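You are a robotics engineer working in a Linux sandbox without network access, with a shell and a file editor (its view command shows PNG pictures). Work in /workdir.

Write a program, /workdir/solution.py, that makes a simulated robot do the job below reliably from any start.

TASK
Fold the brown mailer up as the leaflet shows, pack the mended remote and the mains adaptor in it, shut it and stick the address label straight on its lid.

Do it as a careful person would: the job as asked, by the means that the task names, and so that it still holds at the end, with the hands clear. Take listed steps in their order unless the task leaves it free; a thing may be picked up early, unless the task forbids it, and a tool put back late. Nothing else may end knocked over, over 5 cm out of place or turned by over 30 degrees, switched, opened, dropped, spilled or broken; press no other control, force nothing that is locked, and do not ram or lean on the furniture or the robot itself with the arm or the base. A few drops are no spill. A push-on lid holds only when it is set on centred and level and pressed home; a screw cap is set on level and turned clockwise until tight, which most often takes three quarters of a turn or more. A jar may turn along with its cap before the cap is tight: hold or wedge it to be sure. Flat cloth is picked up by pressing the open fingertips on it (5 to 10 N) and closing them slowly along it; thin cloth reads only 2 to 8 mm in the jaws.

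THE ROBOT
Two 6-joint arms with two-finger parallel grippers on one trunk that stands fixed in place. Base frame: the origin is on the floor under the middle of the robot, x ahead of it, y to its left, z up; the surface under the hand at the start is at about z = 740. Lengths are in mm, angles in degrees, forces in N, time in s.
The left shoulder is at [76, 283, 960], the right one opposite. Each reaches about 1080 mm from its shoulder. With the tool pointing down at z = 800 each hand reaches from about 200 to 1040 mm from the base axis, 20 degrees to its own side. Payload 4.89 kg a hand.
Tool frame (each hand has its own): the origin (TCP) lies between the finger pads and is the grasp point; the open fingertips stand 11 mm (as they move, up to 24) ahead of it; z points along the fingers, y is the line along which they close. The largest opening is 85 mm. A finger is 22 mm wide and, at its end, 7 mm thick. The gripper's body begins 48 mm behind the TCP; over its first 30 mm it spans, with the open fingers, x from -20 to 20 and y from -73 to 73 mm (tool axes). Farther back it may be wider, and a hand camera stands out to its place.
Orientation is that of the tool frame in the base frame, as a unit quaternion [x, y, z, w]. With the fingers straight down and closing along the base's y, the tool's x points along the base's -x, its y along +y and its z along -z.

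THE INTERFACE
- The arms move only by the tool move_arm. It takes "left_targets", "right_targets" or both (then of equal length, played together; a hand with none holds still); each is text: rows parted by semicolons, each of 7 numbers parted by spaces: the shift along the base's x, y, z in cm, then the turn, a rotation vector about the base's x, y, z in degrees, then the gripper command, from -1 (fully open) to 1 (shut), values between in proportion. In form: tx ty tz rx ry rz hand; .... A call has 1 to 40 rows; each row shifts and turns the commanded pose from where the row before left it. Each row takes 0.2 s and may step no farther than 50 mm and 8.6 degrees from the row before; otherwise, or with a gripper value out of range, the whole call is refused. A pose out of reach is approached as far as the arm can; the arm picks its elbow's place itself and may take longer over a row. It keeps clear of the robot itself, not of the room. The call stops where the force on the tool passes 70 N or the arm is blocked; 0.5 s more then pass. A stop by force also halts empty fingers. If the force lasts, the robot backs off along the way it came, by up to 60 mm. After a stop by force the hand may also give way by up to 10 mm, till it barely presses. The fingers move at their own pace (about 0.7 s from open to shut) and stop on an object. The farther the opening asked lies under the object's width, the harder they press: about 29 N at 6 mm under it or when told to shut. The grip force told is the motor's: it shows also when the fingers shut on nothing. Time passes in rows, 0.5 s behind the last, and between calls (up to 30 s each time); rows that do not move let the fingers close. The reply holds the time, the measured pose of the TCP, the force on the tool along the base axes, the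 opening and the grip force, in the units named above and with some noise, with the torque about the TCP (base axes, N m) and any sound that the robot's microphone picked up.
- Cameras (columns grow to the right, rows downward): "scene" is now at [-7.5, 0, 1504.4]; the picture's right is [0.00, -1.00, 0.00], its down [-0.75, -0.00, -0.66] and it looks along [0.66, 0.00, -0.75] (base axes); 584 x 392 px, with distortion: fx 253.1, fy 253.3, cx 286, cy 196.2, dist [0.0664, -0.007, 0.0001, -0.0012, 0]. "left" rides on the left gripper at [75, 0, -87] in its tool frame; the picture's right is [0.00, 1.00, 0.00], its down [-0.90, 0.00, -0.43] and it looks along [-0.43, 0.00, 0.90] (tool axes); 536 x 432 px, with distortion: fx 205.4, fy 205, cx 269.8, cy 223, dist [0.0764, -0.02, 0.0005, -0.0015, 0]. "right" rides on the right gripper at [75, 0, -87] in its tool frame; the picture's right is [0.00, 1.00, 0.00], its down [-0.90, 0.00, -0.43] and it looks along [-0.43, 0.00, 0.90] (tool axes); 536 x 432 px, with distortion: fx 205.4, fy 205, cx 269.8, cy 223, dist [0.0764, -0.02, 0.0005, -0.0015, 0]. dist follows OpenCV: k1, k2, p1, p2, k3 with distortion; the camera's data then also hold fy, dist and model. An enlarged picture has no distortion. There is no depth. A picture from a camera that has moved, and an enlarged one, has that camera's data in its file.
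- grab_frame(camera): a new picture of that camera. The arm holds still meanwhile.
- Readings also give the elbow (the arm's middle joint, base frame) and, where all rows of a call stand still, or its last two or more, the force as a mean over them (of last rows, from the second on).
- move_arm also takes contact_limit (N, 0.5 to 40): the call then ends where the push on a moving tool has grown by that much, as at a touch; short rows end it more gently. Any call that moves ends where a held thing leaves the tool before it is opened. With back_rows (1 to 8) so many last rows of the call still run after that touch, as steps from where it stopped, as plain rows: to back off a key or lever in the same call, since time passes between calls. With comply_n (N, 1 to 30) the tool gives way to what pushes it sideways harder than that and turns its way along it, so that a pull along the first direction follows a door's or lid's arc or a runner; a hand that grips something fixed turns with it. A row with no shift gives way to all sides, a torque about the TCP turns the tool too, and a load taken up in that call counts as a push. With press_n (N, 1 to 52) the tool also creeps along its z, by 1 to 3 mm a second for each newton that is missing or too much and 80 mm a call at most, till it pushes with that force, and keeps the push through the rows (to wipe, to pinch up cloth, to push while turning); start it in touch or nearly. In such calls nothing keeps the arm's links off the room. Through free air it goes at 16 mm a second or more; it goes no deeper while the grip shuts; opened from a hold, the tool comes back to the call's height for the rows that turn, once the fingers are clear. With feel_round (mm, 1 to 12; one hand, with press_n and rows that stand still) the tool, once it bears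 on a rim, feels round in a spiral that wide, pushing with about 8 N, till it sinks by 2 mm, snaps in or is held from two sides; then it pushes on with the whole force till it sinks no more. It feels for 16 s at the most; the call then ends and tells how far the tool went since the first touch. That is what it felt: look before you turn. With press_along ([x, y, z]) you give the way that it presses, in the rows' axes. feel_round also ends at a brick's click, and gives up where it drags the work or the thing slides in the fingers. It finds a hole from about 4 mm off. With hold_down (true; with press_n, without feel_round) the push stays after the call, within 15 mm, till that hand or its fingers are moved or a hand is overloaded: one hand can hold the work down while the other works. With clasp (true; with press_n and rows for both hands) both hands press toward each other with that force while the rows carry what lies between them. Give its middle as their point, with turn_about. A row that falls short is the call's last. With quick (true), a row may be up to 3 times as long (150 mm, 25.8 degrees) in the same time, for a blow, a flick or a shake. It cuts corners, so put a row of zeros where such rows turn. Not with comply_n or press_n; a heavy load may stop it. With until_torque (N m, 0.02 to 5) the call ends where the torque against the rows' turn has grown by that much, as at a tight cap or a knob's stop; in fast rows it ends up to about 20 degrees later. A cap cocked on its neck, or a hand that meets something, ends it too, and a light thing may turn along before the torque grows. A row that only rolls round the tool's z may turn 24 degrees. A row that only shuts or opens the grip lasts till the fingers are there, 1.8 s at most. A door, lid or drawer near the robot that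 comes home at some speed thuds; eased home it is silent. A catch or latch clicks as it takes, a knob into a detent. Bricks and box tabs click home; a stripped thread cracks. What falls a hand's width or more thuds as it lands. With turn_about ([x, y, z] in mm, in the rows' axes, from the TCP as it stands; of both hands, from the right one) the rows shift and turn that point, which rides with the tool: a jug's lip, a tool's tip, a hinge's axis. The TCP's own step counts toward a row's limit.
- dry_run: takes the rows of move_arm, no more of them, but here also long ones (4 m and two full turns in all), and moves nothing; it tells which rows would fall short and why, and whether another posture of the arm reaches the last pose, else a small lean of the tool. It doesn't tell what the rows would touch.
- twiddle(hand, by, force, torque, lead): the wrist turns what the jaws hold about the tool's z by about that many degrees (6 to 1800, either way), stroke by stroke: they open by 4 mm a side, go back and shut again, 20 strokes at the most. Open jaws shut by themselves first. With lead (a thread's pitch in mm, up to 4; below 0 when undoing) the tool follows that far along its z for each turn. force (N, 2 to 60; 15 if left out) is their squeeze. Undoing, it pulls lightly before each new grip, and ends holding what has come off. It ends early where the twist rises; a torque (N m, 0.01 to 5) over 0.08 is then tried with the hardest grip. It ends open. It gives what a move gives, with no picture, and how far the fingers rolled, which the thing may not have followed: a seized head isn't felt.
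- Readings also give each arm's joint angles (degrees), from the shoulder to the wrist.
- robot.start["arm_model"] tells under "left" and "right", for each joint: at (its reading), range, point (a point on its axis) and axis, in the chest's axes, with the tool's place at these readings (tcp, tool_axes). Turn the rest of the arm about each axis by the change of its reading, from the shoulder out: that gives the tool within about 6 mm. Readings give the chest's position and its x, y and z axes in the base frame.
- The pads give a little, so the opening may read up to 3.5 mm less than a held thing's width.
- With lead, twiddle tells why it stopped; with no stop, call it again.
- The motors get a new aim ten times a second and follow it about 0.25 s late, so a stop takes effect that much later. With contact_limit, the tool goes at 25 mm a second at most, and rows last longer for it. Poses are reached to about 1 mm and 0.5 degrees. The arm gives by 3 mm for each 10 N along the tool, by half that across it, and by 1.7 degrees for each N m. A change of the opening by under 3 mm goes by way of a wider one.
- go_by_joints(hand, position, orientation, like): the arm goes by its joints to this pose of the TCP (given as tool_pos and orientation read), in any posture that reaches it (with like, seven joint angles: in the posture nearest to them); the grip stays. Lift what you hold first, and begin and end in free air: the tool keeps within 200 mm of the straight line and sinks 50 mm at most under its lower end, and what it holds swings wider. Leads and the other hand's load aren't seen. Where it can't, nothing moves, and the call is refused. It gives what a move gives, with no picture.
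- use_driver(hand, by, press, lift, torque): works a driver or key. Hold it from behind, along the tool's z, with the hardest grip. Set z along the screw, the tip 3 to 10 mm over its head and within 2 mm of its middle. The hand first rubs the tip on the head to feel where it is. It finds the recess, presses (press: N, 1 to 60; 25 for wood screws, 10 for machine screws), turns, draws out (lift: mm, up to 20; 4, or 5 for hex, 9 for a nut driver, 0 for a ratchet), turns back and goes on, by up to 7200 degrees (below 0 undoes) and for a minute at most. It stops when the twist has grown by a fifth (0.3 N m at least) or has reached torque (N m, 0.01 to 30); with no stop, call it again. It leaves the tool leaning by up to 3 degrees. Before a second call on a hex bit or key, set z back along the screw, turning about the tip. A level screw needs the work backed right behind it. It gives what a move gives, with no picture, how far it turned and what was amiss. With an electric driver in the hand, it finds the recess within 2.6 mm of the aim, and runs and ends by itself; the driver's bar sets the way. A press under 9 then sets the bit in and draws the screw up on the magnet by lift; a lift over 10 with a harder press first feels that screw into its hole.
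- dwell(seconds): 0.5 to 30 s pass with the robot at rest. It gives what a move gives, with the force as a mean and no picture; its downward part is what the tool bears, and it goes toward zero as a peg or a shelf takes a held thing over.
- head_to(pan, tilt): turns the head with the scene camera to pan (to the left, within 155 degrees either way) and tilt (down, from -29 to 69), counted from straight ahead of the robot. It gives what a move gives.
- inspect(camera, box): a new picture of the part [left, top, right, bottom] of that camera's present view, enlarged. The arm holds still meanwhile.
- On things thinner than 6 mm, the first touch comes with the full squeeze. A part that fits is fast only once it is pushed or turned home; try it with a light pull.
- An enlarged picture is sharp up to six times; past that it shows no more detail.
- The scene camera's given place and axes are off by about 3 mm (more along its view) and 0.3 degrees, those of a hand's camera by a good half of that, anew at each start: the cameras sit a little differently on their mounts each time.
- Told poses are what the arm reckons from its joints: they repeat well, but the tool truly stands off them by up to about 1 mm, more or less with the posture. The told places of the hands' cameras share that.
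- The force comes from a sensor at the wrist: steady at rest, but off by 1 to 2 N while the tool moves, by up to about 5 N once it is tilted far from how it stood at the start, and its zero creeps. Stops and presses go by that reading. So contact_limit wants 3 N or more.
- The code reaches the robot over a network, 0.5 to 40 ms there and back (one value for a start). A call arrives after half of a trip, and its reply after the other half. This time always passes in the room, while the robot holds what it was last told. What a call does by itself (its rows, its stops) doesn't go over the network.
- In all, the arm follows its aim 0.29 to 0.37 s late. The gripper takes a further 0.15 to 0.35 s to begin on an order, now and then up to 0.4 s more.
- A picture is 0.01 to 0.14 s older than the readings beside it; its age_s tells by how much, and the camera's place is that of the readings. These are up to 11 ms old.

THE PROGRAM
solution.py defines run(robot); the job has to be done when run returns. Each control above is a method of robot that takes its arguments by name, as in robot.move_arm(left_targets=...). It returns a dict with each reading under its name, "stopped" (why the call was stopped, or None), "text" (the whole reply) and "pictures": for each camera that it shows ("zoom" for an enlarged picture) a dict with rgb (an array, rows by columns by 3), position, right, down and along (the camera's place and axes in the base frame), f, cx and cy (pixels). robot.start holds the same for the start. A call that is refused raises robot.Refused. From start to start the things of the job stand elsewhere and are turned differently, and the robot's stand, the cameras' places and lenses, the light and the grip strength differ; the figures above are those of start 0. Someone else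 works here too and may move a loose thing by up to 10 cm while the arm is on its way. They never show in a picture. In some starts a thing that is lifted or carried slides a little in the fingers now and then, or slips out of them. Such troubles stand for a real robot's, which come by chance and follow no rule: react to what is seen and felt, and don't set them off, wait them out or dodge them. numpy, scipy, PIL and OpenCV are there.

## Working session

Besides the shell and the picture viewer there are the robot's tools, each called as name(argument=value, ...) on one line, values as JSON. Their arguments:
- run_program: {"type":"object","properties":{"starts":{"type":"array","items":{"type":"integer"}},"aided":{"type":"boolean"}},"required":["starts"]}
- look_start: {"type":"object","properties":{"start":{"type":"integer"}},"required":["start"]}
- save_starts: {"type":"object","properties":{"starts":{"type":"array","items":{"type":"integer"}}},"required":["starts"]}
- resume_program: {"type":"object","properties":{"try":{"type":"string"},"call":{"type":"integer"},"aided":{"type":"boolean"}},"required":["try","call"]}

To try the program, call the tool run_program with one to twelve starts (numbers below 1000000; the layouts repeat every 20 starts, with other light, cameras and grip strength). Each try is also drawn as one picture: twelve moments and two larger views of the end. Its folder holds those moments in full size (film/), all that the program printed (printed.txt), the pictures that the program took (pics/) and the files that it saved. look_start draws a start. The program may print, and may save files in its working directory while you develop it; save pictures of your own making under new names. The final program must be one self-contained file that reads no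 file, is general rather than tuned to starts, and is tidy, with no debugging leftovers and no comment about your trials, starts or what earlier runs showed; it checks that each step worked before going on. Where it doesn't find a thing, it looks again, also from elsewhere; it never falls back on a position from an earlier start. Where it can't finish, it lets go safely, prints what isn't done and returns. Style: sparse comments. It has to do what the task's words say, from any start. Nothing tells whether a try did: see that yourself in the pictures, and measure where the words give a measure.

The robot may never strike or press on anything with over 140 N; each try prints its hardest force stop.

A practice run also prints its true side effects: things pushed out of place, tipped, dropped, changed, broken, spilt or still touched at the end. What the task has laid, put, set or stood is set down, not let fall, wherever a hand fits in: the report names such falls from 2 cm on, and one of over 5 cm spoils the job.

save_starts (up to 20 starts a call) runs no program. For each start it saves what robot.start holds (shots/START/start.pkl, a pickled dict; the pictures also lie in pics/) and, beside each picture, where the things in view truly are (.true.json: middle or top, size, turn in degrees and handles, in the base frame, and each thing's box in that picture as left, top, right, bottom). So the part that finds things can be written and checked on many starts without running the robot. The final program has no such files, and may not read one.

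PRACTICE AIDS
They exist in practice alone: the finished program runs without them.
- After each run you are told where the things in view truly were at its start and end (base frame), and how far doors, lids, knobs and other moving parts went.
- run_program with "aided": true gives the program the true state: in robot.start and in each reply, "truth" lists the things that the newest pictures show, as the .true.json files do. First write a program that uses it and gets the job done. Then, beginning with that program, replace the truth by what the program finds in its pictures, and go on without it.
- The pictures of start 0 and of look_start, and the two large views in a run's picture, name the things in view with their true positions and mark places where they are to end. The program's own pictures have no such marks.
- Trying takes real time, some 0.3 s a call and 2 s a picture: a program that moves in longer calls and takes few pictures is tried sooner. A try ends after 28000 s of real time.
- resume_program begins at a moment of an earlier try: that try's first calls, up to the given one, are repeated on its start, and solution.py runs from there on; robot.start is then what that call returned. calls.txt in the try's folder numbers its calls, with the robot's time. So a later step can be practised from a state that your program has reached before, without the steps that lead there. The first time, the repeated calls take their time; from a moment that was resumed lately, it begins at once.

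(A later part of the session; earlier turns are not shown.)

```bash
cd /workdir/dev; cat core.py work.py
```

```text
import contextlib
import itertools
import math
import re

import cv2
import numpy as np
from scipy.spatial.transform import Rotation

HANDS = ('left', 'right')
HAND, SIDE = {-1: 'left', 1: 'right'}, {'left': -1, 'right': 1}
SHOULDER = {'left': np.array([60.0, 420.0, 960.0]), 'right': np.array([60.0, -420.0, 960.0])}
UP = np.array([0.0, 0.0, 1.0])
DOWN = np.diag([-1.0, 1.0, -1.0])


class Slip(Exception):
    """A step went wrong and may be tried again."""


class Trouble(Exception):
    """The job cannot go on."""


def vec(*a):
    return np.array(a, float)


def unit(v):
    return np.asarray(v, float) / np.linalg.norm(v)


def sin(a):
    return np.sin(np.radians(a))


def cos(a):
    return np.cos(np.radians(a))


def wrap(a, period=360.0):
    return (a + period / 2) % period - period / 2


def between(stops, step):
    """The stops, filled in with points no farther apart than step."""
    return np.vstack([stops[:1], *(np.linspace(a, b, 2 + int(math.dist(a, b) / step))[1:] for a, b in zip(stops, stops[1:]))])


def turn(x=0.0, y=0.0, z=0.0):
    return Rotation.from_rotvec([x, y, z], degrees=True).as_matrix()


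def rotvec(R):
    return Rotation.from_matrix(R).as_rotvec(degrees=True)


def attitude(lean_x=0.0, lean_y=0.0, twist=0.0):
    """Tool axes for a hand whose body leans towards +x and +y. At twist 0 its camera is on the -x side."""
    return turn(-lean_y, lean_x) @ turn(z=twist) @ DOWN


def leans(hand, pose):
    """The arguments of attitude that give this pose, with the twist inside the wrist's range."""
    body = -pose.R[:, 2]
    side = math.hypot(body[0], body[1])
    lean = body[:2] / max(side, 1e-9) * math.degrees(math.atan2(side, body[2]))
    middle = math.degrees(heading(hand, pose)[0][0])
    return vec(*lean, middle + wrap(-rotvec(attitude(*lean).T @ pose.R)[2] - middle))


def heading(hand, pose):
    """Which way the plane of the arm points, and how far the wrist is from the shoulder."""
    dx, dy, _ = np.split(pose.p - 242 * pose.R[..., 2] - SHOULDER[hand], 3, -1)
    span = np.maximum(np.hypot(dx, dy), 135)
    return np.arctan2(dy, dx) - SIDE[hand] * np.arcsin(134 / span), span


def tip_reach(gap):
    """How far the fingertips stand ahead of the TCP."""
    return math.sqrt(57.15 ** 2 - (max(gap, 0.0) / 2 - 5.2) ** 2) - 32.9


class Pose:
    def __init__(self, p, R, gap):
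        self.p, self.R, self.gap = np.asarray(p, float), R, gap

    def shifted(self, d):
        return Pose(self.p + d, self.R, self.gap)

    def opened(self, gap):
        return Pose(self.p, self.R, gap)

    def row(self, to):
        grip = np.clip(1 - to.gap / 42.5, -1, 1)
        return ' '.join('%.4f' % v for v in (*(to.p - self.p) / 10, *rotvec(to.R @ self.R.T), grip))


class Frame:
    """A place on the table with a heading."""

    def __init__(self, x, y, z, yaw):
        self.o, self.yaw = vec(x, y, z), yaw
        self.R = vec((cos(yaw), -sin(yaw), 0), (sin(yaw), cos(yaw), 0), UP)

    def at(self, p):
        return self.o + np.asarray(p, float) @ self.R.T

    def local(self, p):
        return (np.asarray(p, float) - self.o) @ self.R

    def pose(self, p, R, gap=0.0, x=0.0, y=0.0, z=0.0):
        """The pose that puts the point (x, y, z), counted from between the fingertips, at p."""
        R = self.R @ R
        return Pose(self.at(p) - R @ vec(x, y, z + tip_reach(gap)), R, gap)

    def carry(self, pose):
        return Pose(self.at(pose.p), self.R @ pose.R, pose.gap)

    def moved(self, u, v, yaw=0.0):
        return Frame(*self.at((u, v, 0)), self.yaw + yaw)

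    def toward(self, other, share):
        return Frame(*self.o + (other.o - self.o) * share, self.yaw + wrap(other.yaw - self.yaw) * share)

    def offset(self, other, lever=200.0, period=360.0):
        return np.linalg.norm(self.o - other.o) + lever * abs(math.radians(wrap(self.yaw - other.yaw, period)))


HERE = Frame(0, 0, 0, 0)


def stack(poses):
    return Pose([pose.p for pose in poses], np.array([pose.R for pose in poses]), max(pose.gap for pose in poses))


HAND_BALLS = vec((0, 45, -60, 24), (0, -45, -60, 24), (0, 0, -70, 30), (0, 0, -112, 40), (0, 0, -150, 42), (0, 0, -195, 44),
                 (0, 0, -242, 48), (0, 0, -268, 44), (82, 0, -98, 25), (50, 0, -105, 22), (-33, 0, -102, 25))


def dot(a, b):
    return (a * b).sum(-1, keepdims=True)


def balls(hand, pose):
    """The hand and its arm as rows of x, y, z, radius, and the room left to the limits of its joints. Takes stacks of poses too."""
    side, base, wrist = SIDE[hand], SHOULDER[hand], pose.p - 242 * pose.R[..., 2]
    pan, span = heading(hand, pose)
    ahead = np.cos(pan) * (1, 0, 0) + np.sin(pan) * (0, 1, 0)
    across = side * np.cross(UP, ahead)
    link = side * np.cross(pose.R[..., 2], across)
    bend = np.sqrt(dot(link, link)) + 1e-9
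    link = link / bend
    knuckle = wrist - 100 * link
    x, z = dot(knuckle - base, ahead), dot(knuckle - base, UP)
    reach = np.hypot(x, z)
    near = np.clip(reach, 40, 816)
    rise = np.arctan2(z, x) + np.arccos((425 ** 2 + near ** 2 - 392 ** 2) / (850 * near))
    elbow = base + 425 * (ahead * np.cos(rise) + UP * np.sin(rise))
    pitch = 90 + np.degrees(np.arccos((near ** 2 - 425 ** 2 - 392 ** 2) / (850 * 392)) - rise + np.arctan2(dot(link, UP), dot(link, ahead)))
    roll = np.degrees(np.arccos(np.clip(-dot(pose.R[..., 0], link), -1, 1)))
    room = np.min([span - 180, reach - 125, 812 - reach, 4 * (271 - pitch), 4 * (172 - roll), 300 * (bend - 0.25)], 0)[..., 0]

    local = np.vstack([[(0, k * (pose.gap / 2 + y), z, r) for k in (-1, 1) for y, z, r in ((3, 9, 14), (12, -20, 20))], HAND_BALLS])
    parts = [(wrist - k * link, 46) for k in (50, 100, 125)] + [(knuckle - k * across, 50) for k in (60, 127)]
    parts += [(p, 46) for p in np.linspace(knuckle - 127 * across, elbow + 7 * across, 7)]
    parts += [(p, 72) for p in np.linspace(elbow + 138 * across, base + 138 * across, 5)]
    centres = np.concatenate([pose.p[..., None, :] + local[:, :3] @ np.swapaxes(pose.R, -1, -2), np.stack([p for p, _ in parts], -2)], -2)
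    return np.concatenate([centres, 0 * centres[..., :1] + vec(*local[:, 3], *[r for _, r in parts])[:, None]], -1), room


def spacing(a, b):
    a, b = a[..., :, None, :], b[..., None, :, :]
    return (np.linalg.norm(a[..., :3] - b[..., :3], axis=-1) - a[..., 3] - b[..., 3]).min((-1, -2))


class Arms:
    def __init__(self, robot):
        self.robot = robot
        self.reply, self.clicks = robot.start, 0
        self.aim = {h: self.pose(h) for h in HANDS}

    def pose(self, hand):
        R = Rotation.from_quat(self.reply[hand + '_orientation']).as_matrix()
        return Pose(self.reply[hand + '_tool_pos'], R, self.gap(hand))

    def gap(self, hand):
        return min(85.0, self.reply[hand + '_finger_gap'])

    def tip(self, hand):
        now = self.pose(hand)
        return now.p + now.R[:, 2] * tip_reach(now.gap)

    def force(self, hand):
        return vec(*self.reply[hand + '_wrist_force'])

    def shapes(self):
        return np.vstack([balls(h, self.pose(h))[0] for h in HANDS])

    def sync(self, hand):
        self.aim[hand] = self.pose(hand).opened(self.aim[hand].gap)

    def spread(self, paths, step):
        poses = {h: [self.aim[h]] for h in paths}
        for i in range(max(map(len, paths.values()))):
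            legs = {h: np.array([(*e.p, *leans(h, e), e.gap) for e in (poses[h][-1], p[min(i, len(p) - 1)])]) for h, p in paths.items()}
            n = math.ceil(max(max(np.linalg.norm((b - a)[:3]) / step, (math.hypot(*(b - a)[3:5]) + abs(b - a)[5]) / min(8.4, 2.5 + step / 2), 1)
                              for a, b in legs.values()) - 1e-6)
            for h, (a, b) in legs.items():
                poses[h] += [Pose(x[:3], attitude(*x[3:6]), x[6]) for x in np.linspace(a, b, n + 1)[1:]]
        return poses

    def _play(self, paths, step, options):
        poses = self.spread(paths, step)
        for k in range(0, max(map(len, poses.values())) - 1, 40):
            targets = {h + '_targets': ';'.join(map(Pose.row, p[k:k + 40], p[k + 1:])) for h, p in poses.items()}
            self.reply = self.robot.move_arm(**targets, **options)
            self.clicks += self.reply.get('heard', '').count('click')
            stopped = self.reply['stopped']
            if stopped:
                row = re.search(r'row (\d+)', stopped)
                done = k + (int(row.group(1)) if row else 1)
                for h, p in poses.items():
                    self.aim[h] = self.pose(h).opened(p[done].gap)
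                return stopped, {h: p[done:] for h, p in poses.items()}
        self.aim.update({h: p[-1] for h, p in poses.items()})
        return None, None

    def move(self, paths, step=40.0, **options):
        """Plays lists of poses, one list a hand, in step with each other. Returns why it stopped, if it did."""
        paths = {h: p if isinstance(p, list) else [p] for h, p in paths.items()}
        for _ in range(4):
            stopped, paths = self._play(paths, step, options)
            if not stopped or 'left the tool' not in stopped:
                break
        if stopped and 'passed its limit' in stopped:
            raise Slip('a hand ran into something')
        return stopped

    def settle(self, hand, goal, step=40.0):
        """Feels its way through free air to a pose and takes out what error is left."""
        if self.move({hand: goal}, step, contact_limit=7):
            raise Slip('something is in the way of the %s hand' % hand)
        if np.linalg.norm(self.pose(hand).p - goal.p) > 0.9:
            self.sync(hand)
            self.move({hand: goal})

    def touch(self, hand, goal, limit=4.0):
        return self.move({hand: goal}, 2.0, contact_limit=limit) is not None

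    def push(self, hand, along, newtons, path=None, step=5.0, **options):
        """Keeps a force along a direction, at rest or through a path."""
        stopped = self.move({hand: path or [self.aim[hand]] * 7}, step, press_n=newtons,
                            press_along=[float(v) for v in along], **options)
        now = self.pose(hand)
        give = 0.15 * (along + now.R[:, 2] * (now.R[:, 2] @ along))
        self.aim[hand] = Pose(now.p + give * newtons, self.aim[hand].R, self.aim[hand].gap)
        return stopped

    def grip(self, hand, gap):
        self.aim[hand] = self.aim[hand].opened(gap)
        self.move({hand: [self.aim[hand]] * 2})

    def wait(self, seconds):
        self.reply = self.robot.dwell(seconds=seconds)
        self.clicks += self.reply.get('heard', '').count('click')


GIVE = 0.25


class Grip:
    """A hand's hold on an item, across its width, with the tool pitched along its length."""

    def __init__(self, hand, name, pitch):
        self.hand, self.name, self.pitch, self.width = hand, name, pitch, ITEMS[name][0]

    def pose(self, R, underside=(0, 0, 0)):
        height = {'remote': 3.5, 'adaptor': 11.0}[self.name] + 0.15 * abs(self.pitch)
        return HERE.pose(underside - R[:, 2] * height, R @ turn(y=self.pitch), self.width)


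class Worker:
    """Finds the things, gets the hands about, and shifts things on the table."""

    def __init__(self, robot):
        self.robot, self.arms = robot, Arms(robot)
        self.mounts = {hand: np.zeros(6) for hand in HANDS}
        self.site = self.box = self.holder = self.load = None
        self.angles, self.loose = {}, ()

    def look(self, hands=HANDS):
        self.arms.wait(0.5)
        return [View(self.robot.grab_frame(camera=h)['pictures'][h], self.arms.shapes(), h, self.mounts[h]) for h in hands]

    def lookout(self, hand, place, height, twist=90.0):
        toward = unit(place.local(SHOULDER[hand])[:2])
        poses = [place.pose((0, 0, 0), attitude(*toward * lean, twist), z=height) for lean in range(0, 43, 6)]
        return poses[np.argmax(np.minimum(self.site.room(hand, stack(poses))[1], 20))]

    def look_over(self, point, apart, height, twists=(90.0, 90.0)):
        """Pictures from both hands, one on each side of a point on the table."""
        middle = Frame(*point[:2], TABLE_Z, self.site.table.yaw)
        pairs = [{h: self.lookout(h, middle.moved(SIDE[h] * (apart / 2 + wide), 0), height, twist) for h, twist in zip(HANDS, twists)}
                 for wide in (0, 30, 60, 90, 120)]
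        self.travel(max(pairs, key=lambda pair: min(self.site.room_both(pair), 15)))
        return self.look()

    def fit_mailer(self, views, guess, **options):
        if self.angles.get('lid', 0) > 70:
            return Fit(views, guess, [rectangle(178.6, 114.5, LID_TOP, 2)], [0], CARD, **options)
        sure = [k for k, name in enumerate(NAMES) if is_sure(name, self.angles)]
        return Fit(views, guess, mailer_faces(self.angles), sure, CARD, **options)

    def spot_item(self, views, name):
        width, length, height = ITEMS[name]
        _, guess = find_block(views, self.site.table, (width, length, 0.6 * height), -WARM)
        fit = fit_item(views, guess, name)
        return fit.frame if fit.share() > 0.6 else None

    def survey(self):
        table = find_table([View(self.robot.start['pictures']['scene'], self.arms.shapes())])
        for pan in (-30, 20, -55):
            if table is None:
                self.robot.head_to(pan=pan, tilt=45)
                table = find_table([View(self.robot.grab_frame(camera='scene')['pictures']['scene'], self.arms.shapes())])
        if table is None:
            raise Trouble('the table was not found')
        self.site = site = Site(table)
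        for along, deep in ((410, 215), (340, 150), (470, 290)):
            self.rise(HANDS, 320)
            views = self.look_over(table.at((along, deep, 0)), 420, 380) + self.look_over(table.at((along - 20, deep, 0)), 260, 380, (0, 180))
            mailer = self.fit_mailer(views, find_blank(views, table), learn=True)
            if not mailer.share() > 0.75:
                continue
            self.box, self.mounts = mailer.frame, {view.camera: view.mount for view in views}
            self.site = site = Site(find_table(views) or table)
            site.label, site.items = find_label(views, table), {name: self.spot_item(views, name) for name in ITEMS}
            if site.label and all(site.items.values()):
                return site.map(views)
            site.items = {}
        raise Trouble('the mailer, the remote, the adaptor and the label were not all found')

    def overview(self):
        """Finds the mailer afresh from above, reads how far the loose creases are bent, and returns the pictures."""
        table, middle = self.site.table, 100 if self.loose and 'back' not in (*self.angles, *self.loose) else 40
        for shift in ((0, 0, 0), (60, -70, 0), (-60, 70, 0)):
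            views = self.look_over(self.box.at((0, middle, 0)) + table.R @ shift, 260, 300)
            shape, guess = Silhouette(views, table), self.box
            for _ in range(3):
                angles, last = shape.bends(guess, self.angles, self.loose), guess
                guess = shape.place(last, angles)
                if guess.offset(last) < 10:
                    break
            self.angles = angles
            fit = max((self.fit_mailer(views, place) for place in (self.box, guess)), key=lambda fit: fit.found.sum())
            if fit.share() > 0.7:
                self.box = fit.frame
                return views
        raise Trouble('the mailer was not found again')

    def fix(self, hands=HANDS):
        """Corrects the mailer's place from where the hands are."""
        fit = self.fit_mailer(self.look(hands), self.box, reaches=(7, 4, 3))
        if fit.share() < 0.5 or fit.frame.offset(self.box, 100) > 14:
            raise Slip('the mailer is not where it was')
        if fit.share() >= 0.5:
            self.box = fit.frame

    def seek(self, name):
        """Finds an item afresh, first where it was last."""
        last, table = self.site.items[name], self.site.table
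        for point in (last.o, table.at((250, 200, 0)), table.at((300, 380, 0)), table.at((550, 200, 0))):
            found = self.spot_item(self.look_over(point, 260, 330), name)
            if found:
                self.site.items[name] = found
                return found
        raise Trouble('the %s was not found again' % name)

    def safe(self):
        return max(90.0, 25 + max(face[:, 2].max() for face in mailer_faces(self.angles)))

    def over(self, pose, height):
        tip = pose.p[2] + pose.R[2, 2] * tip_reach(pose.gap)
        return pose.shifted(UP * max(0.0, TABLE_Z + height - tip))

    def rise(self, hands, height):
        arms = self.arms
        if self.holder and self.holder[0] in hands:
            self.let_up()
        paths = {h: self.over(arms.aim[h], height) for h in hands}
        paths = {h: pose for h, pose in paths.items() if pose.p[2] > arms.aim[h].p[2] + 1}
        if paths:
            arms.move(paths)
        for h in paths:
            arms.sync(h)

    def aside(self, hand, other):
        """A resting pose, clear of the other hand's pose."""
        outward = -SIDE[hand]
        poses = [Frame(*SHOULDER[hand][:2], TABLE_Z, outward * a).pose((380, 0, 320), attitude()) for a in range(0, 61, 12)]
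        shapes, room = self.site.room(hand, stack(poses))
        return poses[np.argmax(2 * np.minimum(room, 25) + np.minimum(spacing(shapes, balls(HAND[outward], other)[0]), 170) / 4)]

    def alone(self, hand, pose):
        other = HAND[-SIDE[hand]]
        return {hand: pose, other: self.aside(other, pose)}

    def room_along(self, paths):
        poses = self.arms.spread({h: paths.get(h, [self.arms.aim[h]]) for h in HANDS}, 30.0)
        (a, left), (b, right) = (self.site.room(h, stack(poses[h])) for h in HANDS)
        return np.min([left, right, spacing(a, b) - 8], 0)

    def travel(self, goals, height=None):
        """Brings the hands over their goals, above the things on the table and past each other."""
        arms, height = self.arms, height or self.safe()
        self.rise(goals, height)
        goals = {h: self.over(goal, height) for h, goal in goals.items()}
        ways = {}
        for h, goal in goals.items():
            now, rest = arms.aim[h], self.aside(h, arms.aim[HAND[-SIDE[h]]]).opened(goal.gap)
            ways[h] = [[goal]], [[goal, goal], [now, goal], [rest, goal], [self.over(now, 320), self.over(goal, 320)]]
        routes = [dict(zip(goals, paths)) for k in (0, 1) for paths in itertools.product(*(ways[h][k] for h in goals))]
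        routes = [{h: path + [goals[h]] * (path[-1] is not goals[h]) for h, path in route.items()} for route in routes]
        best = -np.inf, None
        for route in routes:
            room = self.room_along(route)
            lack = room.min() - min(15, room[0] - 3, room[-1] - 3)
            best = max(best, (lack, route), key=lambda pair: pair[0])
            if lack >= 0:
                break
        if best[0] < -35:
            raise Trouble('the hands have no way past each other')
        if arms.move(best[1]):
            raise Slip('a hand was stopped on its way')

    def hold(self, hand, pose, newtons, brace=(0, 0)):
        """Pins the card down with a fingertip, braced against the push to come."""
        arms = self.arms
        arms.settle(hand, pose.shifted(UP * 8), 10)
        zero = arms.force(hand)
        arms.move({hand: pose.shifted(-UP * 1.5)}, 5)
        self.holder = hand, arms.tip(hand)
        self.bear(hand, UP * newtons - self.box.R @ vec(*brace, 0), (0.7, 1), zero)
        if (arms.force(hand) - zero)[2] < newtons / 3:
            raise Slip('the finger found no card to hold')
        arms.push(hand, -UP, newtons, [arms.aim[hand]] * 3, hold_down=True)
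        self.follow()

    def bear(self, hand, force, shares, zero):
        """Leans on what the hand touches till it is pushed back with this force."""
        arms = self.arms
        for share in shares:
            miss = force * share - (arms.force(hand) - zero)
            arms.move({hand: arms.aim[hand].shifted(-miss * GIVE * (1, 1, 1.3))}, 3)

    def let_up(self):
        hand, self.holder = self.holder[0], None
        self.arms.move({hand: self.arms.aim[hand].shifted(UP * 22)}, 6)
        self.arms.sync(hand)

    def follow(self):
        """The card moves with the finger that holds it down."""
        hand, was = self.holder
        now = self.arms.tip(hand)
        self.box.o[:2] += (now - was)[:2]
        self.holder = hand, now

    def pinch(self, hand, what):
        self.arms.grip(hand, 0)
        if not 1.5 < self.arms.gap(hand) < 8:
            raise Slip('the fingers missed the ' + what)

    def let_go(self, hand, gap, back):
        self.arms.grip(hand, gap)
        self.arms.move({hand: self.arms.aim[hand].shifted(-self.arms.aim[hand].R[:, 2] * back)}, 15)

    def drag(self, places):
        """Takes the mailer through the places, or as far as the hands can in one go."""
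        arms, site, upright = self.arms, self.site, 'front' in self.angles
        if upright:
            grips = [{h: stance(0, -62.5, 42, 0, -3, twist, 30)} for h in HANDS for twist in (0, 180)]
        else:
            twist = 90 + wrap(site.table.yaw - places[len(places) // 2].yaw)
            spots = vec((-133, 0), (133, 0), (-204, 0), (204, 0), (0, -91), *[(0, 181)] * ('back' not in self.angles))
            grips = [{'left': stance(*a, 3, *unit(a - b) * lean, twist), 'right': stance(*b, 3, *unit(b - a) * lean, twist)}
                     for a, b in itertools.permutations(spots, 2) if np.linalg.norm(a - b) > 220 for lean in (0, 15)]

        def merit(grip):
            poses = {h: stack([place.carry(pose) for place in places]) for h, pose in grip.items()}
            rooms = [site.room(h, pose)[1] for h, pose in poses.items()]
            rooms += [site.chart.pick(site.inside, pose.p + 24 * pose.R[..., 2]) - 8 for pose in poses.values() if not upright]
            room = np.minimum.accumulate(np.min(rooms + [site.room_both(poses, (0, 80)) + 4] if len(poses) > 1 else rooms, 0))
            return int((room > 3).sum()), room[room > 3].min(initial=60)

        grip = max(grips, key=merit)
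        places = places[1:min(merit(grip)[0], 99 if upright else 10)]
        if not places:
            raise Trouble('the mailer is out of reach')
        goals = {h: self.box.carry(pose) for h, pose in grip.items()}
        self.travel(self.alone(*goals.popitem()) if upright else goals)
        self.fix(list(grip))
        zero = {}
        for h, pose in grip.items():
            arms.settle(h, self.box.carry(pose).shifted(UP * 8 * (not upright)), 10)
            zero[h] = arms.force(h)[2]
            if upright:
                self.pinch(h, 'front wall')
        sink = {h: 0.0 for h in grip}
        for place in [self.box] * 3 * (not upright) + places:
            arms.move({h: place.carry(pose).shifted(-UP * sink[h]).opened(0) for h, pose in grip.items()}, 8)
            sink = {h: sink[h] + (12 + zero[h] - arms.force(h)[2]) * GIVE * (not upright) for h in grip}
        self.box = self.box.toward(places[-1], 1 if upright else 0.72)
        for h in grip if upright else ():
            self.let_go(h, 24, 45)
        self.overview()

    def grasps(self, grip, places):
        """For each place, the room at the better way round to grasp an item there, and that grasp."""
        ways = [[place.carry(grip.pose(attitude(0, 0, twist))) for place in places] for twist in (90, 270)]
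        rooms = np.array([np.min([self.site.room(grip.hand, stack(way).shifted(UP * up))[1] for up in (0, 150)], 0) for way in ways])
        return rooms.max(0), [ways[k][i] for i, k in enumerate(rooms.argmax(0))]

    def grips(self, name):
        """The ways in which an item can be taken where it lies."""
        grips = [Grip(hand, name, pitch) for pitch in (0, 18, -18) for hand in HANDS]
        grips = [self.load] if self.load else [grip for grip in grips if self.grasps(grip, [self.site.items[name]])[0][0] > 0]
        if not grips:
            raise Trouble('the %s is out of reach' % name)
        return grips

    def pick(self, grip):
        arms, hand, name = self.arms, grip.hand, grip.name
        ready = lambda: self.grasps(grip, [self.site.items[name]])[1][0].opened(grip.width + 24)
        self.travel(self.alone(hand, ready()))
        for height in (None, 50):
            if height:
                arms.settle(hand, self.over(ready(), height), 20)
            fit = fit_item(self.look([hand]), self.site.items[name], name)
            if fit.share() < 0.5:
                self.seek(name)
                raise Slip('the %s is not where it was' % name)
            self.site.items[name] = fit.frame
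        arms.settle(hand, self.over(ready(), 40))
        arms.settle(hand, ready(), 8)
        arms.grip(hand, 0)
        if abs(arms.gap(hand) - grip.width) > 5:
            raise Slip('the fingers missed the ' + name)
        self.load = grip
        arms.move({hand: arms.aim[hand].shifted(UP * 30)}, 8)
        self.check_load()

    def check_load(self):
        grip = self.load
        if self.arms.gap(grip.hand) < grip.width - 8:
            self.load = None
            self.seek(grip.name)
            raise Slip('the %s slipped out' % grip.name)

    def set_down(self, goal, play):
        """Lowers the load till it touches, and lets it go."""
        arms, grip, goal = self.arms, self.load, goal.opened(0)
        arms.settle(grip.hand, goal.shifted(UP * 20), 10)
        self.check_load()
        arms.touch(grip.hand, goal.shifted(-UP), 5)
        self.load = None
        self.let_go(grip.hand, grip.width + play, 85)

    def park(self, name, zone):
        """Sets an item down out of the mailer's way."""
        spots, options = self.site.spots(name, zone), []
        for grip in self.grips(name) if spots else ():
            rooms, poses = self.grasps(grip, spots)
            options += [(k + 20 * abs(grip.pitch), grip, spots[k], poses[k].opened(0)) for k in np.flatnonzero(rooms > 12)[:1]]
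        if not options:
            raise Trouble('there is no place to put the %s aside' % name)
        _, grip, spot, goal = min(options, key=lambda option: option[0])
        if not self.load:
            self.pick(grip)
        self.travel(self.alone(grip.hand, goal), self.safe() + 10)
        self.check_load()
        self.set_down(goal, 20)
        self.site.items[name] = spot

    def make_room(self, number):
        """Moves the items and the mailer as far as a stage needs it."""
        site = self.site
        if number and site.margins(number, [self.box])[0] >= 4:
            chain = [([number], [self.box])]
        else:
            chain = site.chain(number, self.box)
        zone = site.swept(chain)
        for name in sorted(site.items, key=lambda name: not self.load or name != self.load.name):
            if site.lies_in(name, zone) or self.load:
                self.park(name, zone)
        stages, (*_, goal) = chain[0]
        for _ in range(8):
            off = self.box.offset(goal)
            if off < 12 or off < 30 and min(site.margins(k, [self.box])[0] for k in stages) > 10:
                return
            self.drag(site.way(number, self.box, self.box.toward(goal, 1 if 'front' in self.angles else 1 + min(0.35, 15 / off))))
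        if site.margins(number, [self.box])[0] < 0:
            raise Trouble('the mailer could not be brought within reach')

    def withdraw(self):
        """Lets go of the card and takes the hands up."""
        arms = self.arms
        for hand in set(HANDS) - {self.holder and self.holder[0], self.load and self.load.hand}:
            arms.sync(hand)
            if arms.gap(hand) > 1.4 and arms.tip(hand)[2] < TABLE_Z + 230:
                self.let_go(hand, min(85, arms.gap(hand) + 20), 45)
        self.rise(HANDS, 260)

    def recover(self):
        """After a slip, finds out how things stand."""
        self.withdraw()
        views, items = self.overview(), self.site.items
        for name in items:
            if not (self.load and self.load.name == name) and fit_item(views, items[name], name).share() < 0.4:
                items[name] = self.spot_item(views, name) or items[name]

    def give_up(self):
        with contextlib.suppress(Slip, Trouble, self.robot.Refused):
            self.withdraw()
            if self.load:
                goal = self.grasps(self.load, [self.site.items[self.load.name]])[1][0].opened(0)
                self.travel(self.alone(self.load.hand, goal))
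                self.set_down(goal, 20)
```

```bash
cd /workdir/dev; cat dbg.py res.py x.py mk.sh d.sh t16.py off.py
```

```text
import pickle,sys,time,traceback
np.set_printoptions(precision=1,suppress=True,linewidth=200)
SHORT={'right':'R','left':'L','front':'f','back':'b','ear':'E','wall':'W','inner':'i','outer':'o','top':'t','lid':'Lid','wing':'w','tuck':'T','flap':''}
TRUTH={};ANG={};SEEN={};FULL={'remote':'mended remote','adaptor':'mains adaptor','label':'address label','box':'brown mailer'};REC=[];DEV=[None]
def out(s,f='log.txt'):
    s=re.sub(r' +',' ',s).replace('[ ','[').replace(' ]',']');open(f,'a').write(s+'\n')
    if f=='log.txt': out('** '+s,'detail.txt')
def where(k=3):
    f=sys._getframe();names=[]
    while f and f.f_code.co_name!='run': names.append(f.f_code.co_name);f=f.f_back
    return '/'.join([n for n in names[::-1] if n not in('attempt','g','where','move','_play','confirm','begin','look','look_over','wait','fit_mailer','<listcomp>','slow','fit_item','__init__','note')][-k:])
def thing(n):
    t=TRUTH.get(FULL[n]);return t and Frame(*t['centre'][:2],740.,t['yaw'])
def err(f,n,per=360):
    t=thing(n);return '%s%+.1f'%(f.local(t.o)[:2],wrap(t.yaw-f.yaw,per)) if t and f else '-'
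class Spy:
    def __init__(s,r):
        s.r=r;s.start=r.start;s.Refused=r.Refused;s.n=0;s.see(r.start);s.t=0
    def see(s,r):
        for t in r.get('truth') or []:
            was=TRUTH.get(t['name'])
            if was and t['name'] in FULL.values() and np.linalg.norm(vec(*was['centre'])-t['centre'])>9 and 'drag' not in where(9) and not(DEV[0] and DEV[0].load) and not(t['name'].startswith('addr') and 'label' in where(9)):
                out('  JUMP #%d %s %s %s->%s yaw %s->%s'%(s.n,where(),t['name'],was['centre'],t['centre'],was['yaw'],t['yaw']))
            TRUTH[t['name']]=t
            if 'now' in t and t['name'].startswith('brown'): ANG[''.join(SHORT[w] for w in t['name'].split()[2:])]=t['now']
    def __getattr__(s,k):
        f=getattr(s.r,k)
        def g(**kw):
            r=f(**kw);s.n+=1;s.see(r);job=DEV[0]
            if 'time_s' not in r: return r
            s.t=r['time_s'];o='#%d t%.0f %s'%(s.n,s.t,where())
            b=job.box or HERE
            for h in HANDS:
                if h+'_targets' in kw or job.holder and job.holder[0]==h:
                    R=Rotation.from_quat(r[h+'_orientation']).as_matrix();gap=min(85,r[h+'_finger_gap'])
                    o+=' %s%s F%s g%.1f'%(h[0],b.local(r[h+'_tool_pos']+R[:,2]*tip_reach(gap)),np.round(vec(*r[h+'_wrist_force'])@b.R).astype(int),gap)
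            if thing('box'): o+=' box'+err(b,'box')
            for q,v in sorted(ANG.items()):
                if abs(v-SEEN.get(q,0))>1.4: o+=' %s=%.0f'%(q,v);SEEN[q]=v
            if job.load and FULL[job.load.name] in TRUTH:
                h=job.load.hand;R=Rotation.from_quat(r[h+'_orientation']).as_matrix();t=TRUTH[FULL[job.load.name]]
                o+=' load%s tilt%s'%((vec(*t['centre'])-r[h+'_tool_pos'])@R,t['tilt'])
            if 'label' in where(9) and FULL['label'] in TRUTH:
                t=TRUTH[FULL['label']];o+=' lab%s%+.0f/%s z%s'%(b.local(t['centre']),wrap(t['yaw']-b.yaw),t['tilt'],t['foot_top_z'])
            if r.get('stopped'): o+=' STOP '+r['stopped'][11:70]
            out(o+' '+r.get('heard',''),'detail.txt')
            if r.get('stopped') and 'left the tool' not in r['stopped'] and 'touch' not in where(): out('  !STOP #%d %s %s'%(s.n,where(),r['stopped'][:110]))
            if 'thud' in r.get('heard',''): out('  !HEARD #%d %s %s'%(s.n,where(),r['heard']))
            for q in r:
                if 'short' in q or 'reach' in q: out('  !#%d %s %s: %s'%(s.n,where(),q[:50],str(r[q])[:100]))
            return r
        return g
KEYS={'front':'fW','back':'bW','lid':'Lid','flap':'T'}
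for s_,n_ in((-1,'L'),(1,'R')): KEYS.update({('wing',s_):n_+'Lidw',('wall',s_):n_+'oW',('inner',s_):n_+'iW'})
SUBST=True;T0=time.time()
class Dev(Job):
    def look(s,hands=HANDS):
        views=super().look(hands);n=s.robot.n
        REC.append(dict(where=where(9),pics=[(n-len(hands)+1+k,h) for k,h in enumerate(hands)],shapes=s.arms.shapes(),mounts=dict(s.mounts),angles=dict(s.angles),
            box=s.box and (*s.box.o,s.box.yaw),table=(*s.site.table.o,s.site.table.yaw),truth=dict(TRUTH),ang=dict(ANG),
            tools={h:(s.arms.pose(h).p,s.arms.pose(h).R,s.arms.gap(h)) for h in HANDS},load=s.load and vars(s.load)))
        pickle.dump(REC,open('rec.pkl','wb'));return views
    def fit_mailer(s,views,guess,**k):
        fit=super().fit_mailer(views,guess,**k);o='%s #%d t%.0f %s>%s %.2f/%d'%(where(2),s.robot.n,s.robot.t,err(guess,'box'),err(fit.frame,'box'),fit.share(),len(fit.found));t=thing('box')
        if SUBST and t and s.box and guess.offset(t,100)<14 and (fit.frame.offset(t,100)>5 or fit.share()<.76):
            o+=' SUBST?'
        out(o,'log.txt' if 'SUBST' in o or not fit.share()>.8 or not t or fit.frame.offset(t,100)>4 or not s.box else 'detail.txt');return fit
    def overview(s):
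        views=super().overview()
        if s.loose: out('  read #%d '%s.robot.n+' '.join('%s %d/%d'%(KEYS[n],s.angles.get(n,0),ANG.get(KEYS[n],0)) for n in s.loose))
        return views
    def label_on_lid(s):
        f=super().label_on_lid();out('  label seen %s%+.1f err %s'%(s.box.local(f.o)[:2],wrap(f.yaw-s.box.yaw),err(f,'label')));return f
    def survey(s):
        super().survey();site=s.site
        out('survey %s mounts %s %s'%(' '.join(n[0]+err(f,n,360 if n=='label' else 180) for n,f in [*site.items.items(),('label',site.label)]),s.mounts['left'],s.mounts['right']))
    def attempt(s,stage,what,*a):
        super().attempt(stage,what,*a)
        now={k:round(v) for k,v in ANG.items()};ch=' '.join('%s=%d'%(k,v) for k,v in now.items() if abs(v-s.last.get(k,0))>4);s.last=now
        out('== %s #%d t%.0f %s'%(what,s.robot.n,s.robot.t,ch));out('wall %.0f'%(time.time()-T0),'detail.txt');out('grip %s %s'%(s.arms.reply['left_grip_force'],s.arms.reply['right_grip_force']),'detail.txt')
        if stage==6 and thing('box'): out('   '+' '.join('%s%s%+.0f/%s'%(n[0],thing('box').local(TRUTH[FULL[n]]['centre']),wrap(thing(n).yaw-thing('box').yaw),TRUTH[FULL[n]]['tilt']) for n in('remote','adaptor','label') if thing(n)))
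    last={}
    def drag(s,places):
        was=s.box;super().drag(places);out('drag #%d by %s%+.0f left %s%+.1f'%(s.robot.n,was.local(places[-1].o)[:2],wrap(places[-1].yaw-was.yaw),places[-1].local(s.box.o)[:2],wrap(s.box.yaw-places[-1].yaw)))
    def park(s,name,zone):
        super().park(name,zone);out('parked #%d %s %s'%(s.robot.n,name,err(s.site.items[name],name,180)))
_fit_item=fit_item
def fit_item(views,guess,name):
    fit=_fit_item(views,guess,name);out('  %s %s %s %.2f/%d'%(where(1),name,err(fit.frame,name,180),fit.share(),len(fit.found)),'log.txt' if not fit.share()>.7 else 'detail.txt');return fit
def print(*a): out('PRINT #%d '%DEV[0].robot.n+' '.join(map(str,a)))
_run=run;_Job=Job
def Job(robot):
    DEV[0]=Dev(Spy(robot));return DEV[0]
def run(robot):
    try: _run(robot)
    except Exception: out(traceback.format_exc()[-900:])

import json,glob
from PIL import Image
def pic(f):
    p=json.load(open(f[:-4]+'.json'));p['rgb']=np.array(Image.open(f).convert('RGB'));return p
def records(d):
    d='/workdir/runs/'+d;R=pickle.load(open(d+'/rec.pkl','rb'));F=sorted(glob.glob(d+'/pics/*.png'),key=lambda f:int(f.split('/')[-1].split('_')[0]))
    for r in R[::-1]:
        r['files']=[F.pop() for _ in r['pics']][::-1];assert all(h in f for (_,h),f in zip(r['pics'],r['files']))
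    return R
def views_of(r,mounts=None):
    return [View(pic(f),r['shapes'],h,(mounts or r['mounts'])[h]) for f,(_,h) in zip(r['files'],r['pics'])]
def restore(robot,chain,holder=None):
    """chain: [(run folder, last call)], oldest first"""
    job=Job(robot);recs=[]
    for d,call in chain:
        recs+=[(d,r) for r in records(d) if r['pics'][-1][0]<=call]
    job.robot.n=call;r=recs[-1][1]
    job.site=site=Site(Frame(*r['table']));job.mounts=r['mounts'];job.angles=dict(r['angles'])
    TRUTH.update(recs[1][1]['truth']);site.label=thing('label');site.items={n:thing(n) for n in ITEMS}
    site.map([v for d,q in recs[:2] for v in views_of(q,job.mounts)])
    TRUTH.update(r['truth']);ANG.update(r['ang']);job.box=thing('box');job.robot.see(robot.start)
    site.items={n:thing(n) for n in ITEMS if np.linalg.norm(thing(n).o-job.box.o)>70}
    for h in HANDS:
        if job.arms.gap(h)<5: job.arms.aim[h].gap=0
    if holder: job.holder=holder,job.arms.tip(holder)
    return job
def go_on(job,first):
    for step in job.steps()[first:]: job.attempt(*step)
def run(robot):
    try: test(robot)
    except Exception: out(traceback.format_exc()[-900:])

def test(robot):
    job=restore(robot,[('056_start7',407)]);arms=job.arms
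    move=arms.move
    def slow(paths,step=40.,**k):
        p=paths.get('right')
        if 'shut_lid' in where(1) and isinstance(p,list) and len(p)>12:
            for i in range(0,len(p),4):
                r=move({'right':p[i:i+4]},step,**k)
                if r: return r
            return None
        return move(paths,step,**k)
    arms.move=slow
    rl=job.raise_lid
    job.confirm=lambda a:None
    for off in (-30,-6):
        def raise_lid():
            rl();job.box=job.box.moved(0,off)
        job.raise_lid=raise_lid
        try: job.shut_lid()
        except Slip as e: out(str(e))
        job.withdraw();job.box=thing('box');job.angles['lid']=45
        job.look_over(job.box.at((0,40,0)),260,300)
        out(str(ANG))
        if ANG['Lid']>85: break
#!/bin/bash
# usage: mk.sh [extra files]   (dbg for the logging wrapper)
cd /workdir/dev; cat core.py see.py find.py plan.py work.py job.py $(for f in "$@"; do echo $f.py; done) > ../solution.py; python3 -c "import ast;ast.parse(open('../solution.py').read())"; wc -l ../solution.py
#!/bin/bash
# usage: d.sh folder-glob [grep pattern] [max lines]: compact detail log without the idle holder
cd /workdir/runs; for d in $1; do echo "== $d"; grep -E "${2:-.}" $d/detail.txt | sed -E 's/ t[0-9]+ / /; s/[lr]\[[^]]*\] F\[[^]]*\] g0\.0 ([lr]\[)/\1/; s/\(right hand\)|\(left hand\)//' | cut -c1-${W:-170} | head -${3:-40}; done
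import re,glob,sys
for d in sorted(glob.glob('/workdir/runs/%s_*'%sys.argv[1])):
    A={};cur=None
    def done():
        if cur: print(d.split('_')[-1][5:],cur['h'],'#'+cur['n'],'e%s'%cur['e'],' '.join(cur['s']))
    for l in open(d+'/detail.txt'):
        for k,v in re.findall(r' (\w+)=(-?\d+)',l): A[k]=int(v)
        m=re.match(r'#(\d+) t\d+ \S*lock_side ',l)
        if not m:
            if cur and 'lock_side' not in l and not l.startswith('**'): done();cur=None
            continue
        H=re.findall(r'([lr])\[([^]]*)\] F\[([^]]*)\] g([\d.]+)',l)
        H=[h for h in H if float(h[3])>5]
        if not H: continue
        h,p,F,g=H[0];p=[float(x) for x in p.split()];F=[int(x) for x in F.split()];S='RL'[h=='l'];sg=1 if h=='r' else -1
        e=re.search(r'box\[([^]]*)\](\S+)',l)
        if not cur: cur=dict(h=h,n=m.group(1),e='%.1f'%(sg*float(e.group(1).split()[0])),s=[],last=None,k=0)
        cur['k']+=1;c='c'*l.count('click')
        if cur['k']==1: cur['s'].append('(%d,%d,%d)'%(A.get(S+'oW',0),A.get(S+'Wt',0),A.get(S+'iW',0)))
        elif cur['k']==2: cur['s'].append('[w%.0f F%d t%d i%d]'%(p[2],F[2],A[S+'Wt'],A[S+'iW']))
        elif float(g)<10 and (c or cur['last'] is None or abs(A[S+'Wt']-cur['last'])>7 or F[2]>45):
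            cur['s'].append('w%.0f:%d,%d,%d:t%d%s'%(p[2],sg*F[0],F[1],F[2],A[S+'Wt'],c));cur['last']=A[S+'Wt']
        elif c: cur['s'].append(c)
    done()
# offline access to recorded looks
import sys,pickle,time
sys.path.insert(0,'/workdir/dev')
exec(''.join(open('/workdir/dev/%s.py'%n).read() for n in('core','see','find','plan','work','job','res')))
from mont import mont
np.set_printoptions(precision=1,suppress=True,linewidth=200)
FULL={'remote':'mended remote','adaptor':'mains adaptor','label':'address label','box':'brown mailer'}
def true(r,n='box'):
    t=r['truth'].get(FULL[n]);return t and Frame(*t['centre'][:2],740.,t['yaw'])
def err(f,t,per=360): return '%s%+.1f'%(f.local(t.o)[:2],wrap(t.yaw-f.yaw,per)) if t and f else '-'
KEY={'front':'fW','back':'bW','lid':'Lid','flap':'T'}
for s_,n_ in((-1,'L'),(1,'R')): KEY.update({('wing',s_):n_+'Lidw',('wall',s_):n_+'oW',('top',s_):n_+'Wt',('inner',s_):n_+'iW',('ear',s_,-1):n_+'fE',('ear',s_,1):n_+'bE'})
def true_angles(r): return {k:r['ang'].get(v,0) for k,v in KEY.items()}
def draw(f,view,frame=None,faces=(),scale=2,crop=None):
    im=cv2.resize(np.array(Image.open(f).convert('RGB')),None,fx=scale,fy=scale,interpolation=cv2.INTER_CUBIC)
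    for face in faces:
        o=np.vstack([np.linspace(a,b,5) for a,b in zip(face,np.roll(face,-1,0))])
        cv2.polylines(im,[np.round(((view.pixels(frame.at(o))+.5)*scale-.5)*16).astype(np.int32)],True,(0,255,0),1,cv2.LINE_AA,4)
    if crop:
        c=(view.pixels(frame.at((0,20,40)))*scale).astype(int);im=np.pad(im,((crop,crop),(crop,crop),(0,0)))[max(0,c[1]):max(0,c[1])+2*crop,max(0,c[0]):max(0,c[0])+2*crop]
    return im
def sheet(ims,cols):
    h=max(i.shape[0] for i in ims);w=max(i.shape[1] for i in ims);S=np.zeros((h*-(-len(ims)//cols),w*cols,3),np.uint8)
    for k,i in enumerate(ims): S[k//cols*h:k//cols*h+i.shape[0],k%cols*w:k%cols*w+i.shape[1]]=i
    Image.fromarray(S).save('/workdir/pics/m.jpg',quality=88)
```

```bash
cd /workdir/dev; python3 t16.py 062 | cut -c1-200; W=220 ./d.sh 062_start10 '^#(2[6-9][0-9]|30[0-9]) ' 60
```

```text
0 r #269 e0.1 (45,22,16) [w28 F2 t93 i67] w34:4,-1,0:t70 w32:8,-3,32:t81cc
0 l #336 e-0.4 (44,22,17) [w27 F2 t92 i69] w33:1,1,-2:t72 w32:4,-4,35:t81cc
10 r #288 e-0.3 (44,16,22) [w30 F8 t65 i95] w34:-3,-2,1:t61
10 r #329 e-1.0 (52,36,71) [w27 F4 t51 i110] w32:-5,-1,0:t58
10 r #370 e-1.0 (52,36,72) [w27 F3 t51 i110] w32:-5,-2,2:t58
10 r #408 e-1.7 (52,36,74) [w29 F5 t50 i110] w32:-4,-2,0:t58
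10 r #448 e-1.7 (52,39,73) [w40 F23 t21 i96]
11 r #288 e-0.1 (45,24,13) [w28 F2 t70 i91] w33:-2,4,-1:t68 w23:2,0,36:t80cc
11 l #379 e-1.5 (44,20,19) [w30 F10 t93 i66] w32:1,-3,-6:t70 w31:2,-5,23:t78 w30:2,-6,28:t80cc w22:2,1,29:t88
13 r #402 e-1.0 (44,22,19) [w29 F3 t89 i69] w32:4,-4,-8:t70 w31:6,-4,27:t78 w30:5,-3,33:t80cc w22:3,1,32:t89 w20:5,-16,62:t90
13 l #473 e-1.5 (45,24,14) [w28 F5 t93 i68] w32:-3,-1,-6:t70 w31:2,-8,37:t80cc
14 r #294 e-0.0 (45,29,8) [w30 F8 t91 i69] w34:-2,1,-1:t69 w32:2,-5,39:t77 w32:0,-5,39:t80cc
14 l #365 e-0.6 (44,20,18) [w30 F9 t92 i67] w34:-3,0,1:t69 w33:3,-2,39:t77 w32:2,-1,43:t80cc
16 r #305 e-0.9 (44,24,16) [w30 F8 t86 i74] w33:1,-1,-1:t70
16 l #378 e-0.8 (44,22,18) [w27 F3 t93 i68]
16 l #402 e1.3 (90,69,109) [w31 F11 t69 i90] w33:1,-1,-4:t71
17 r #330 e-0.5 (45,25,14) [w30 F9 t58 i101] w34:-2,-4,-2:t59 w24:3,-2,36:t69 w22:3,-4,35:t79
17 l #400 e-0.6 (45,26,13) [w30 F12 t94 i64] w33:2,-1,-2:t70 w30:3,-1,24:t81cc w21:3,4,30:t89
19 r #311 e-0.9 (45,21,18) [w30 F6 t62 i99] w33:-4,1,-2:t59 w30:0,-4,36:t67
19 r #351 e1.3 (90,71,109) [w32 F-2 t52 i96] w34:6,0,-6:t58 w27:8,-4,32:t67 w24:8,-2,39:t75 w23:7,0,34:t80cc
19 l #443 e-0.9 (44,19,21) [w27 F0 t92 i68] w34:2,-1,-1:t69 w32:3,-2,32:t81cc
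4 r #327 e-0.4 (45,21,18) [w30 F11 t90 i67] w32:6,-2,-7:t70
4 l #396 e-0.5 (45,21,18) [w30 F8 t93 i66]
4 l #422 e1.5 (50,51,42) [w30 F6 t85 i74] w34:2,-3,-4:t70 w32:2,-4,35:t80cc
5 r #325 e-0.8 (45,25,11) [w28 F6 t88 i71] w33:3,1,-2:t70 w33:8,-4,37:t78 w32:6,-4,38:t80cc
5 l #395 e-1.1 (45,24,14) [w29 F11 t92 i67] w35:-3,1,5:t69 w33:3,0,41:t80cc
8 r #318 e-0.1 (44,19,20) [w30 F7 t89 i71] w32:5,1,-1:t69 w31:6,-2,35:t80cc
8 l #387 e-1.0 (44,22,18) [w28 F1 t92 i65] w34:2,0,1:t69 w33:6,1,36:t79 w32:7,1,37:t79cc
9 r #400 e-0.7 (45,24,16) [w27 F2 t92 i68] w34:-2,-1,2:t69 w32:-2,2,32:t80cc w21:-4,2,41:t91 w20:-4,0,47:t91 w19:-7,-2,48:t94
9 l #476 e-1.8 (45,20,15) [w28 F3 t96 i64] w34:-3,-1,0:t69 w33:5,-4,30:t81cc
== 062_start10
#260 fold_side/fold_ear/settle r[142.2 -69.4 39.3] F[0 0 0] g55.3 box[0.4 0.8]+0.4 
#261 fold_ear/pinch/grip r[142.3 -68.6 34.8] F[1 1 2] g2.9 box[0.4 0.8]+0.4 
#262 fold_side/fold_ear r[58.5 -40. 37.6] F[1 2 2] g2.9 box[0.4 0.8]+0.4 RfE=150 
#263 fold_side/fold_ear l[-28.8 0.2 6.6] F[-2 1 26] g0.0 box[0.4 0.8]+0.4 
#264 fold_side/fold_ear r[99.1 -17.3 39.7] F[0 1 3] g2.9 box[0.4 0.8]+0.4 RfE=88 
#265 fold_side/fold_ear/grip r[99.1 -17.5 39.] F[0 -1 1] g23.9 box[0.4 0.8]+0.4 
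#266 fold_side/fold_ear r[99. -21.9 90.5] F[0 0 0] g23.9 box[0.4 0.8]+0.4 
#267 fold_ear/travel/rise r[98.8 -22. 110.] F[1 -1 0] g23.9 box[0.3 0.8]+0.4 
#268 fold_side/fold_ear/travel r[142.8 68.8 109.8] F[0 -1 0] g55.3 box[0.3 0.8]+0.4 
#269 fold_side/fold_ear/settle r[142.8 68.6 38.8] F[0 0 0] g55.3 box[0.3 0.8]+0.4 
#270 fold_ear/pinch/grip r[142.9 68.6 34.4] F[1 1 0] g2.9 box[0.3 0.8]+0.4 RbE=-8 bW=85 
#271 fold_side/fold_ear r[57.9 39.5 37.1] F[-3 -1 0] g2.9 box[0.3 0.8]+0.4 Lid=-63 RbE=150 
#272 fold_side/fold_ear l[-28.8 0.4 6.6] F[-1 1 26] g0.0 box[0.3 0.8]+0.4 
#273 fold_side/fold_ear r[99.3 16.5 39.3] F[-2 -3 -1] g2.9 box[0.3 0.8]+0.4 RbE=88 
#274 fold_side/fold_ear/grip r[99.8 17.4 39.5] F[0 0 -1] g23.9 box[0.3 0.8]+0.4 bW=81 
#275 fold_side/fold_ear r[100.1 22. 89.9] F[0 0 0] g23.9 box[0.3 0.8]+0.4 
#276 fold_side/raise_side/travel r[255. 0. 84.6] F[0 0 0] g0.0 box[0.1 0.6]+0.4 
#277 raise_side/lift_edge/settle r[254.9 0.2 8.4] F[1 -1 0] g0.0 box[0.1 0.6]+0.4 
#278 raise_side/lift_edge/settle r[254.5 0.1 7.7] F[0 -1 1] g0.0 box[0.1 0.6]+0.4 
#279 raise_side/lift_edge/touch r[254.5 -0.1 -0.4] F[0 0 0] g0.0 box[0.1 0.6]+0.4 STOP row 7 : the force on the tool changed by as muc 
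#280 fold_side/raise_side/lift_edge r[252.6 0.1 0.2] F[1 0 0] g0.0 box[0.1 0.6]+0.4 
#281 fold_side/raise_side/lift_edge r[246.7 0.2 -0.4] F[6 -1 3] g0.0 box[0.1 0.6]+0.4 
#282 fold_side/raise_side/lift_edge r[246.6 0.3 -0.4] F[9 -2 4] g0.0 box[0.1 0.6]+0.4 
#283 fold_side/raise_side/lift_edge r[231.4 0.2 42.3] F[7 0 3] g0.0 box[-0.2 0.6]+0.4 RWt=15 RiW=26 
#284 fold_side/raise_side/lift_edge r[252.2 0.8 3.7] F[0 -1 1] g0.0 box[-0.2 0.6]+0.4 RWt=0 RiW=8 
#285 fold_side/raise_side r[252. 0.2 5.2] F[0 0 0] g0.0 box[-0.2 0.6]+0.4 
#286 fold_side/raise_side r[71.6 0.8 76.1] F[0 1 7] g0.0 box[-1.1 1.1]+0.4 RWt=40 RbE=89 RfE=90 RiW=50 RoW=90 
#287 fold_side/raise_side r[215. 0.7 85.9] F[0 0 0] g0.0 box[-1.1 1.1]+0.4 RWt=16 RiW=22 RoW=44 
#288 fold_side/lock_side r[181.9 0.8 76.4] F[1 0 1] g52.4 box[-0.3 1.]+0.4 
#289 fold_side/lock_side r[89.1 24.3 29.6] F[0 -2 8] g26.0 box[-0.3 1.]+0.4 RWt=65 RbE=92 RiW=95 RoW=90 
#290 fold_side/lock_side r[92. 24.5 29.4] F[1 -1 4] g19.9 box[-0.3 1.]+0.4 RiW=102 
#291 fold_side/lock_side r[94. 24.5 29.5] F[-1 -2 -1] g16.3 box[-0.3 1.]+0.4 RbE=89 RiW=107 
#292 fold_side/lock_side r[95.4 24.7 32.4] F[-1 -2 2] g14.1 box[-0.3 1.]+0.4 RWt=63 RiW=110 STOP row 2 : the held thing left the tool; the comma 
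#293 fold_side/lock_side r[95.4 24.7 32.4] F[-3 0 1] g14.1 box[-0.3 1.]+0.4 
#294 fold_side/lock_side r[97. 23.8 33.1] F[-1 -2 1] g10.1 box[-0.3 1.]+0.4 RWt=61 RiW=118 bW=82 STOP row 2 : the held thing left the tool; the comma 
#295 fold_side/lock_side r[97.5 23.9 33.6] F[-3 -3 0] g10.1 box[-0.3 1.]+0.4 
#296 fold_side/lock_side r[97.3 24.2 33.5] F[-3 -2 1] g9.1 box[-0.3 1.]+0.4 
#297 fold_side/lock_side r[97.3 24.3 33.4] F[-3 -6 13] g9.1 box[-0.3 1.]+0.4 
#298 fold_side/lock_side r[97.4 24.4 33.3] F[-5 -6 22] g9.1 box[-0.3 1.]+0.4 
#299 fold_side/lock_side r[97.4 24.4 33.5] F[-5 -8 34] g9.1 box[-0.3 1.]+0.4 
#300 fold_side/lock_side r[97.5 24.6 33.3] F[-3 -8 33] g9.1 box[-0.3 1.]+0.4 
#301 fold_side/lock_side r[97.4 24.6 33.2] F[-5 -8 40] g9.1 box[-0.3 1.]+0.4 
#302 fold_side/lock_side r[97.5 24.7 33.1] F[-5 -6 37] g9.1 box[-0.3 1.]+0.4 RWt=62 
#303 fold_side/lock_side r[97.6 24.7 32.6] F[-4 -4 39] g9.1 box[-0.3 1.]+0.4 
#304 fold_side/lock_side r[97.7 24.8 32.5] F[-4 -6 42] g9.1 box[-0.3 1.]+0.4 
#305 fold_side/lock_side l[-28.7 0.3 6.6] F[-1 2 25] g0.0 box[-0.3 1.]+0.4 RWt=65 RiW=115 
#306 fold_side/lock_side/grip r[97.8 25.9 31.7] F[-2 -3 4] g19.9 box[-0.3 1.]+0.4 RWt=59 RiW=113 
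#307 fold_side/lock_side r[96.4 17.4 84.6] F[0 -2 1] g21.7 box[-0.3 1.]+0.4 RWt=36 RiW=73 RoW=55 bW=81 
#308 withdraw/let_go/grip r[95.7 16.1 86.4] F[0 -2 1] g41.6 box[-1. 0.9]+0.4 RiW=71 RoW=52 
#309 recover/withdraw/let_go r[96. -6.2 125.7] F[0 -2 1] g41.6 box[-1. 0.9]+0.4 
```

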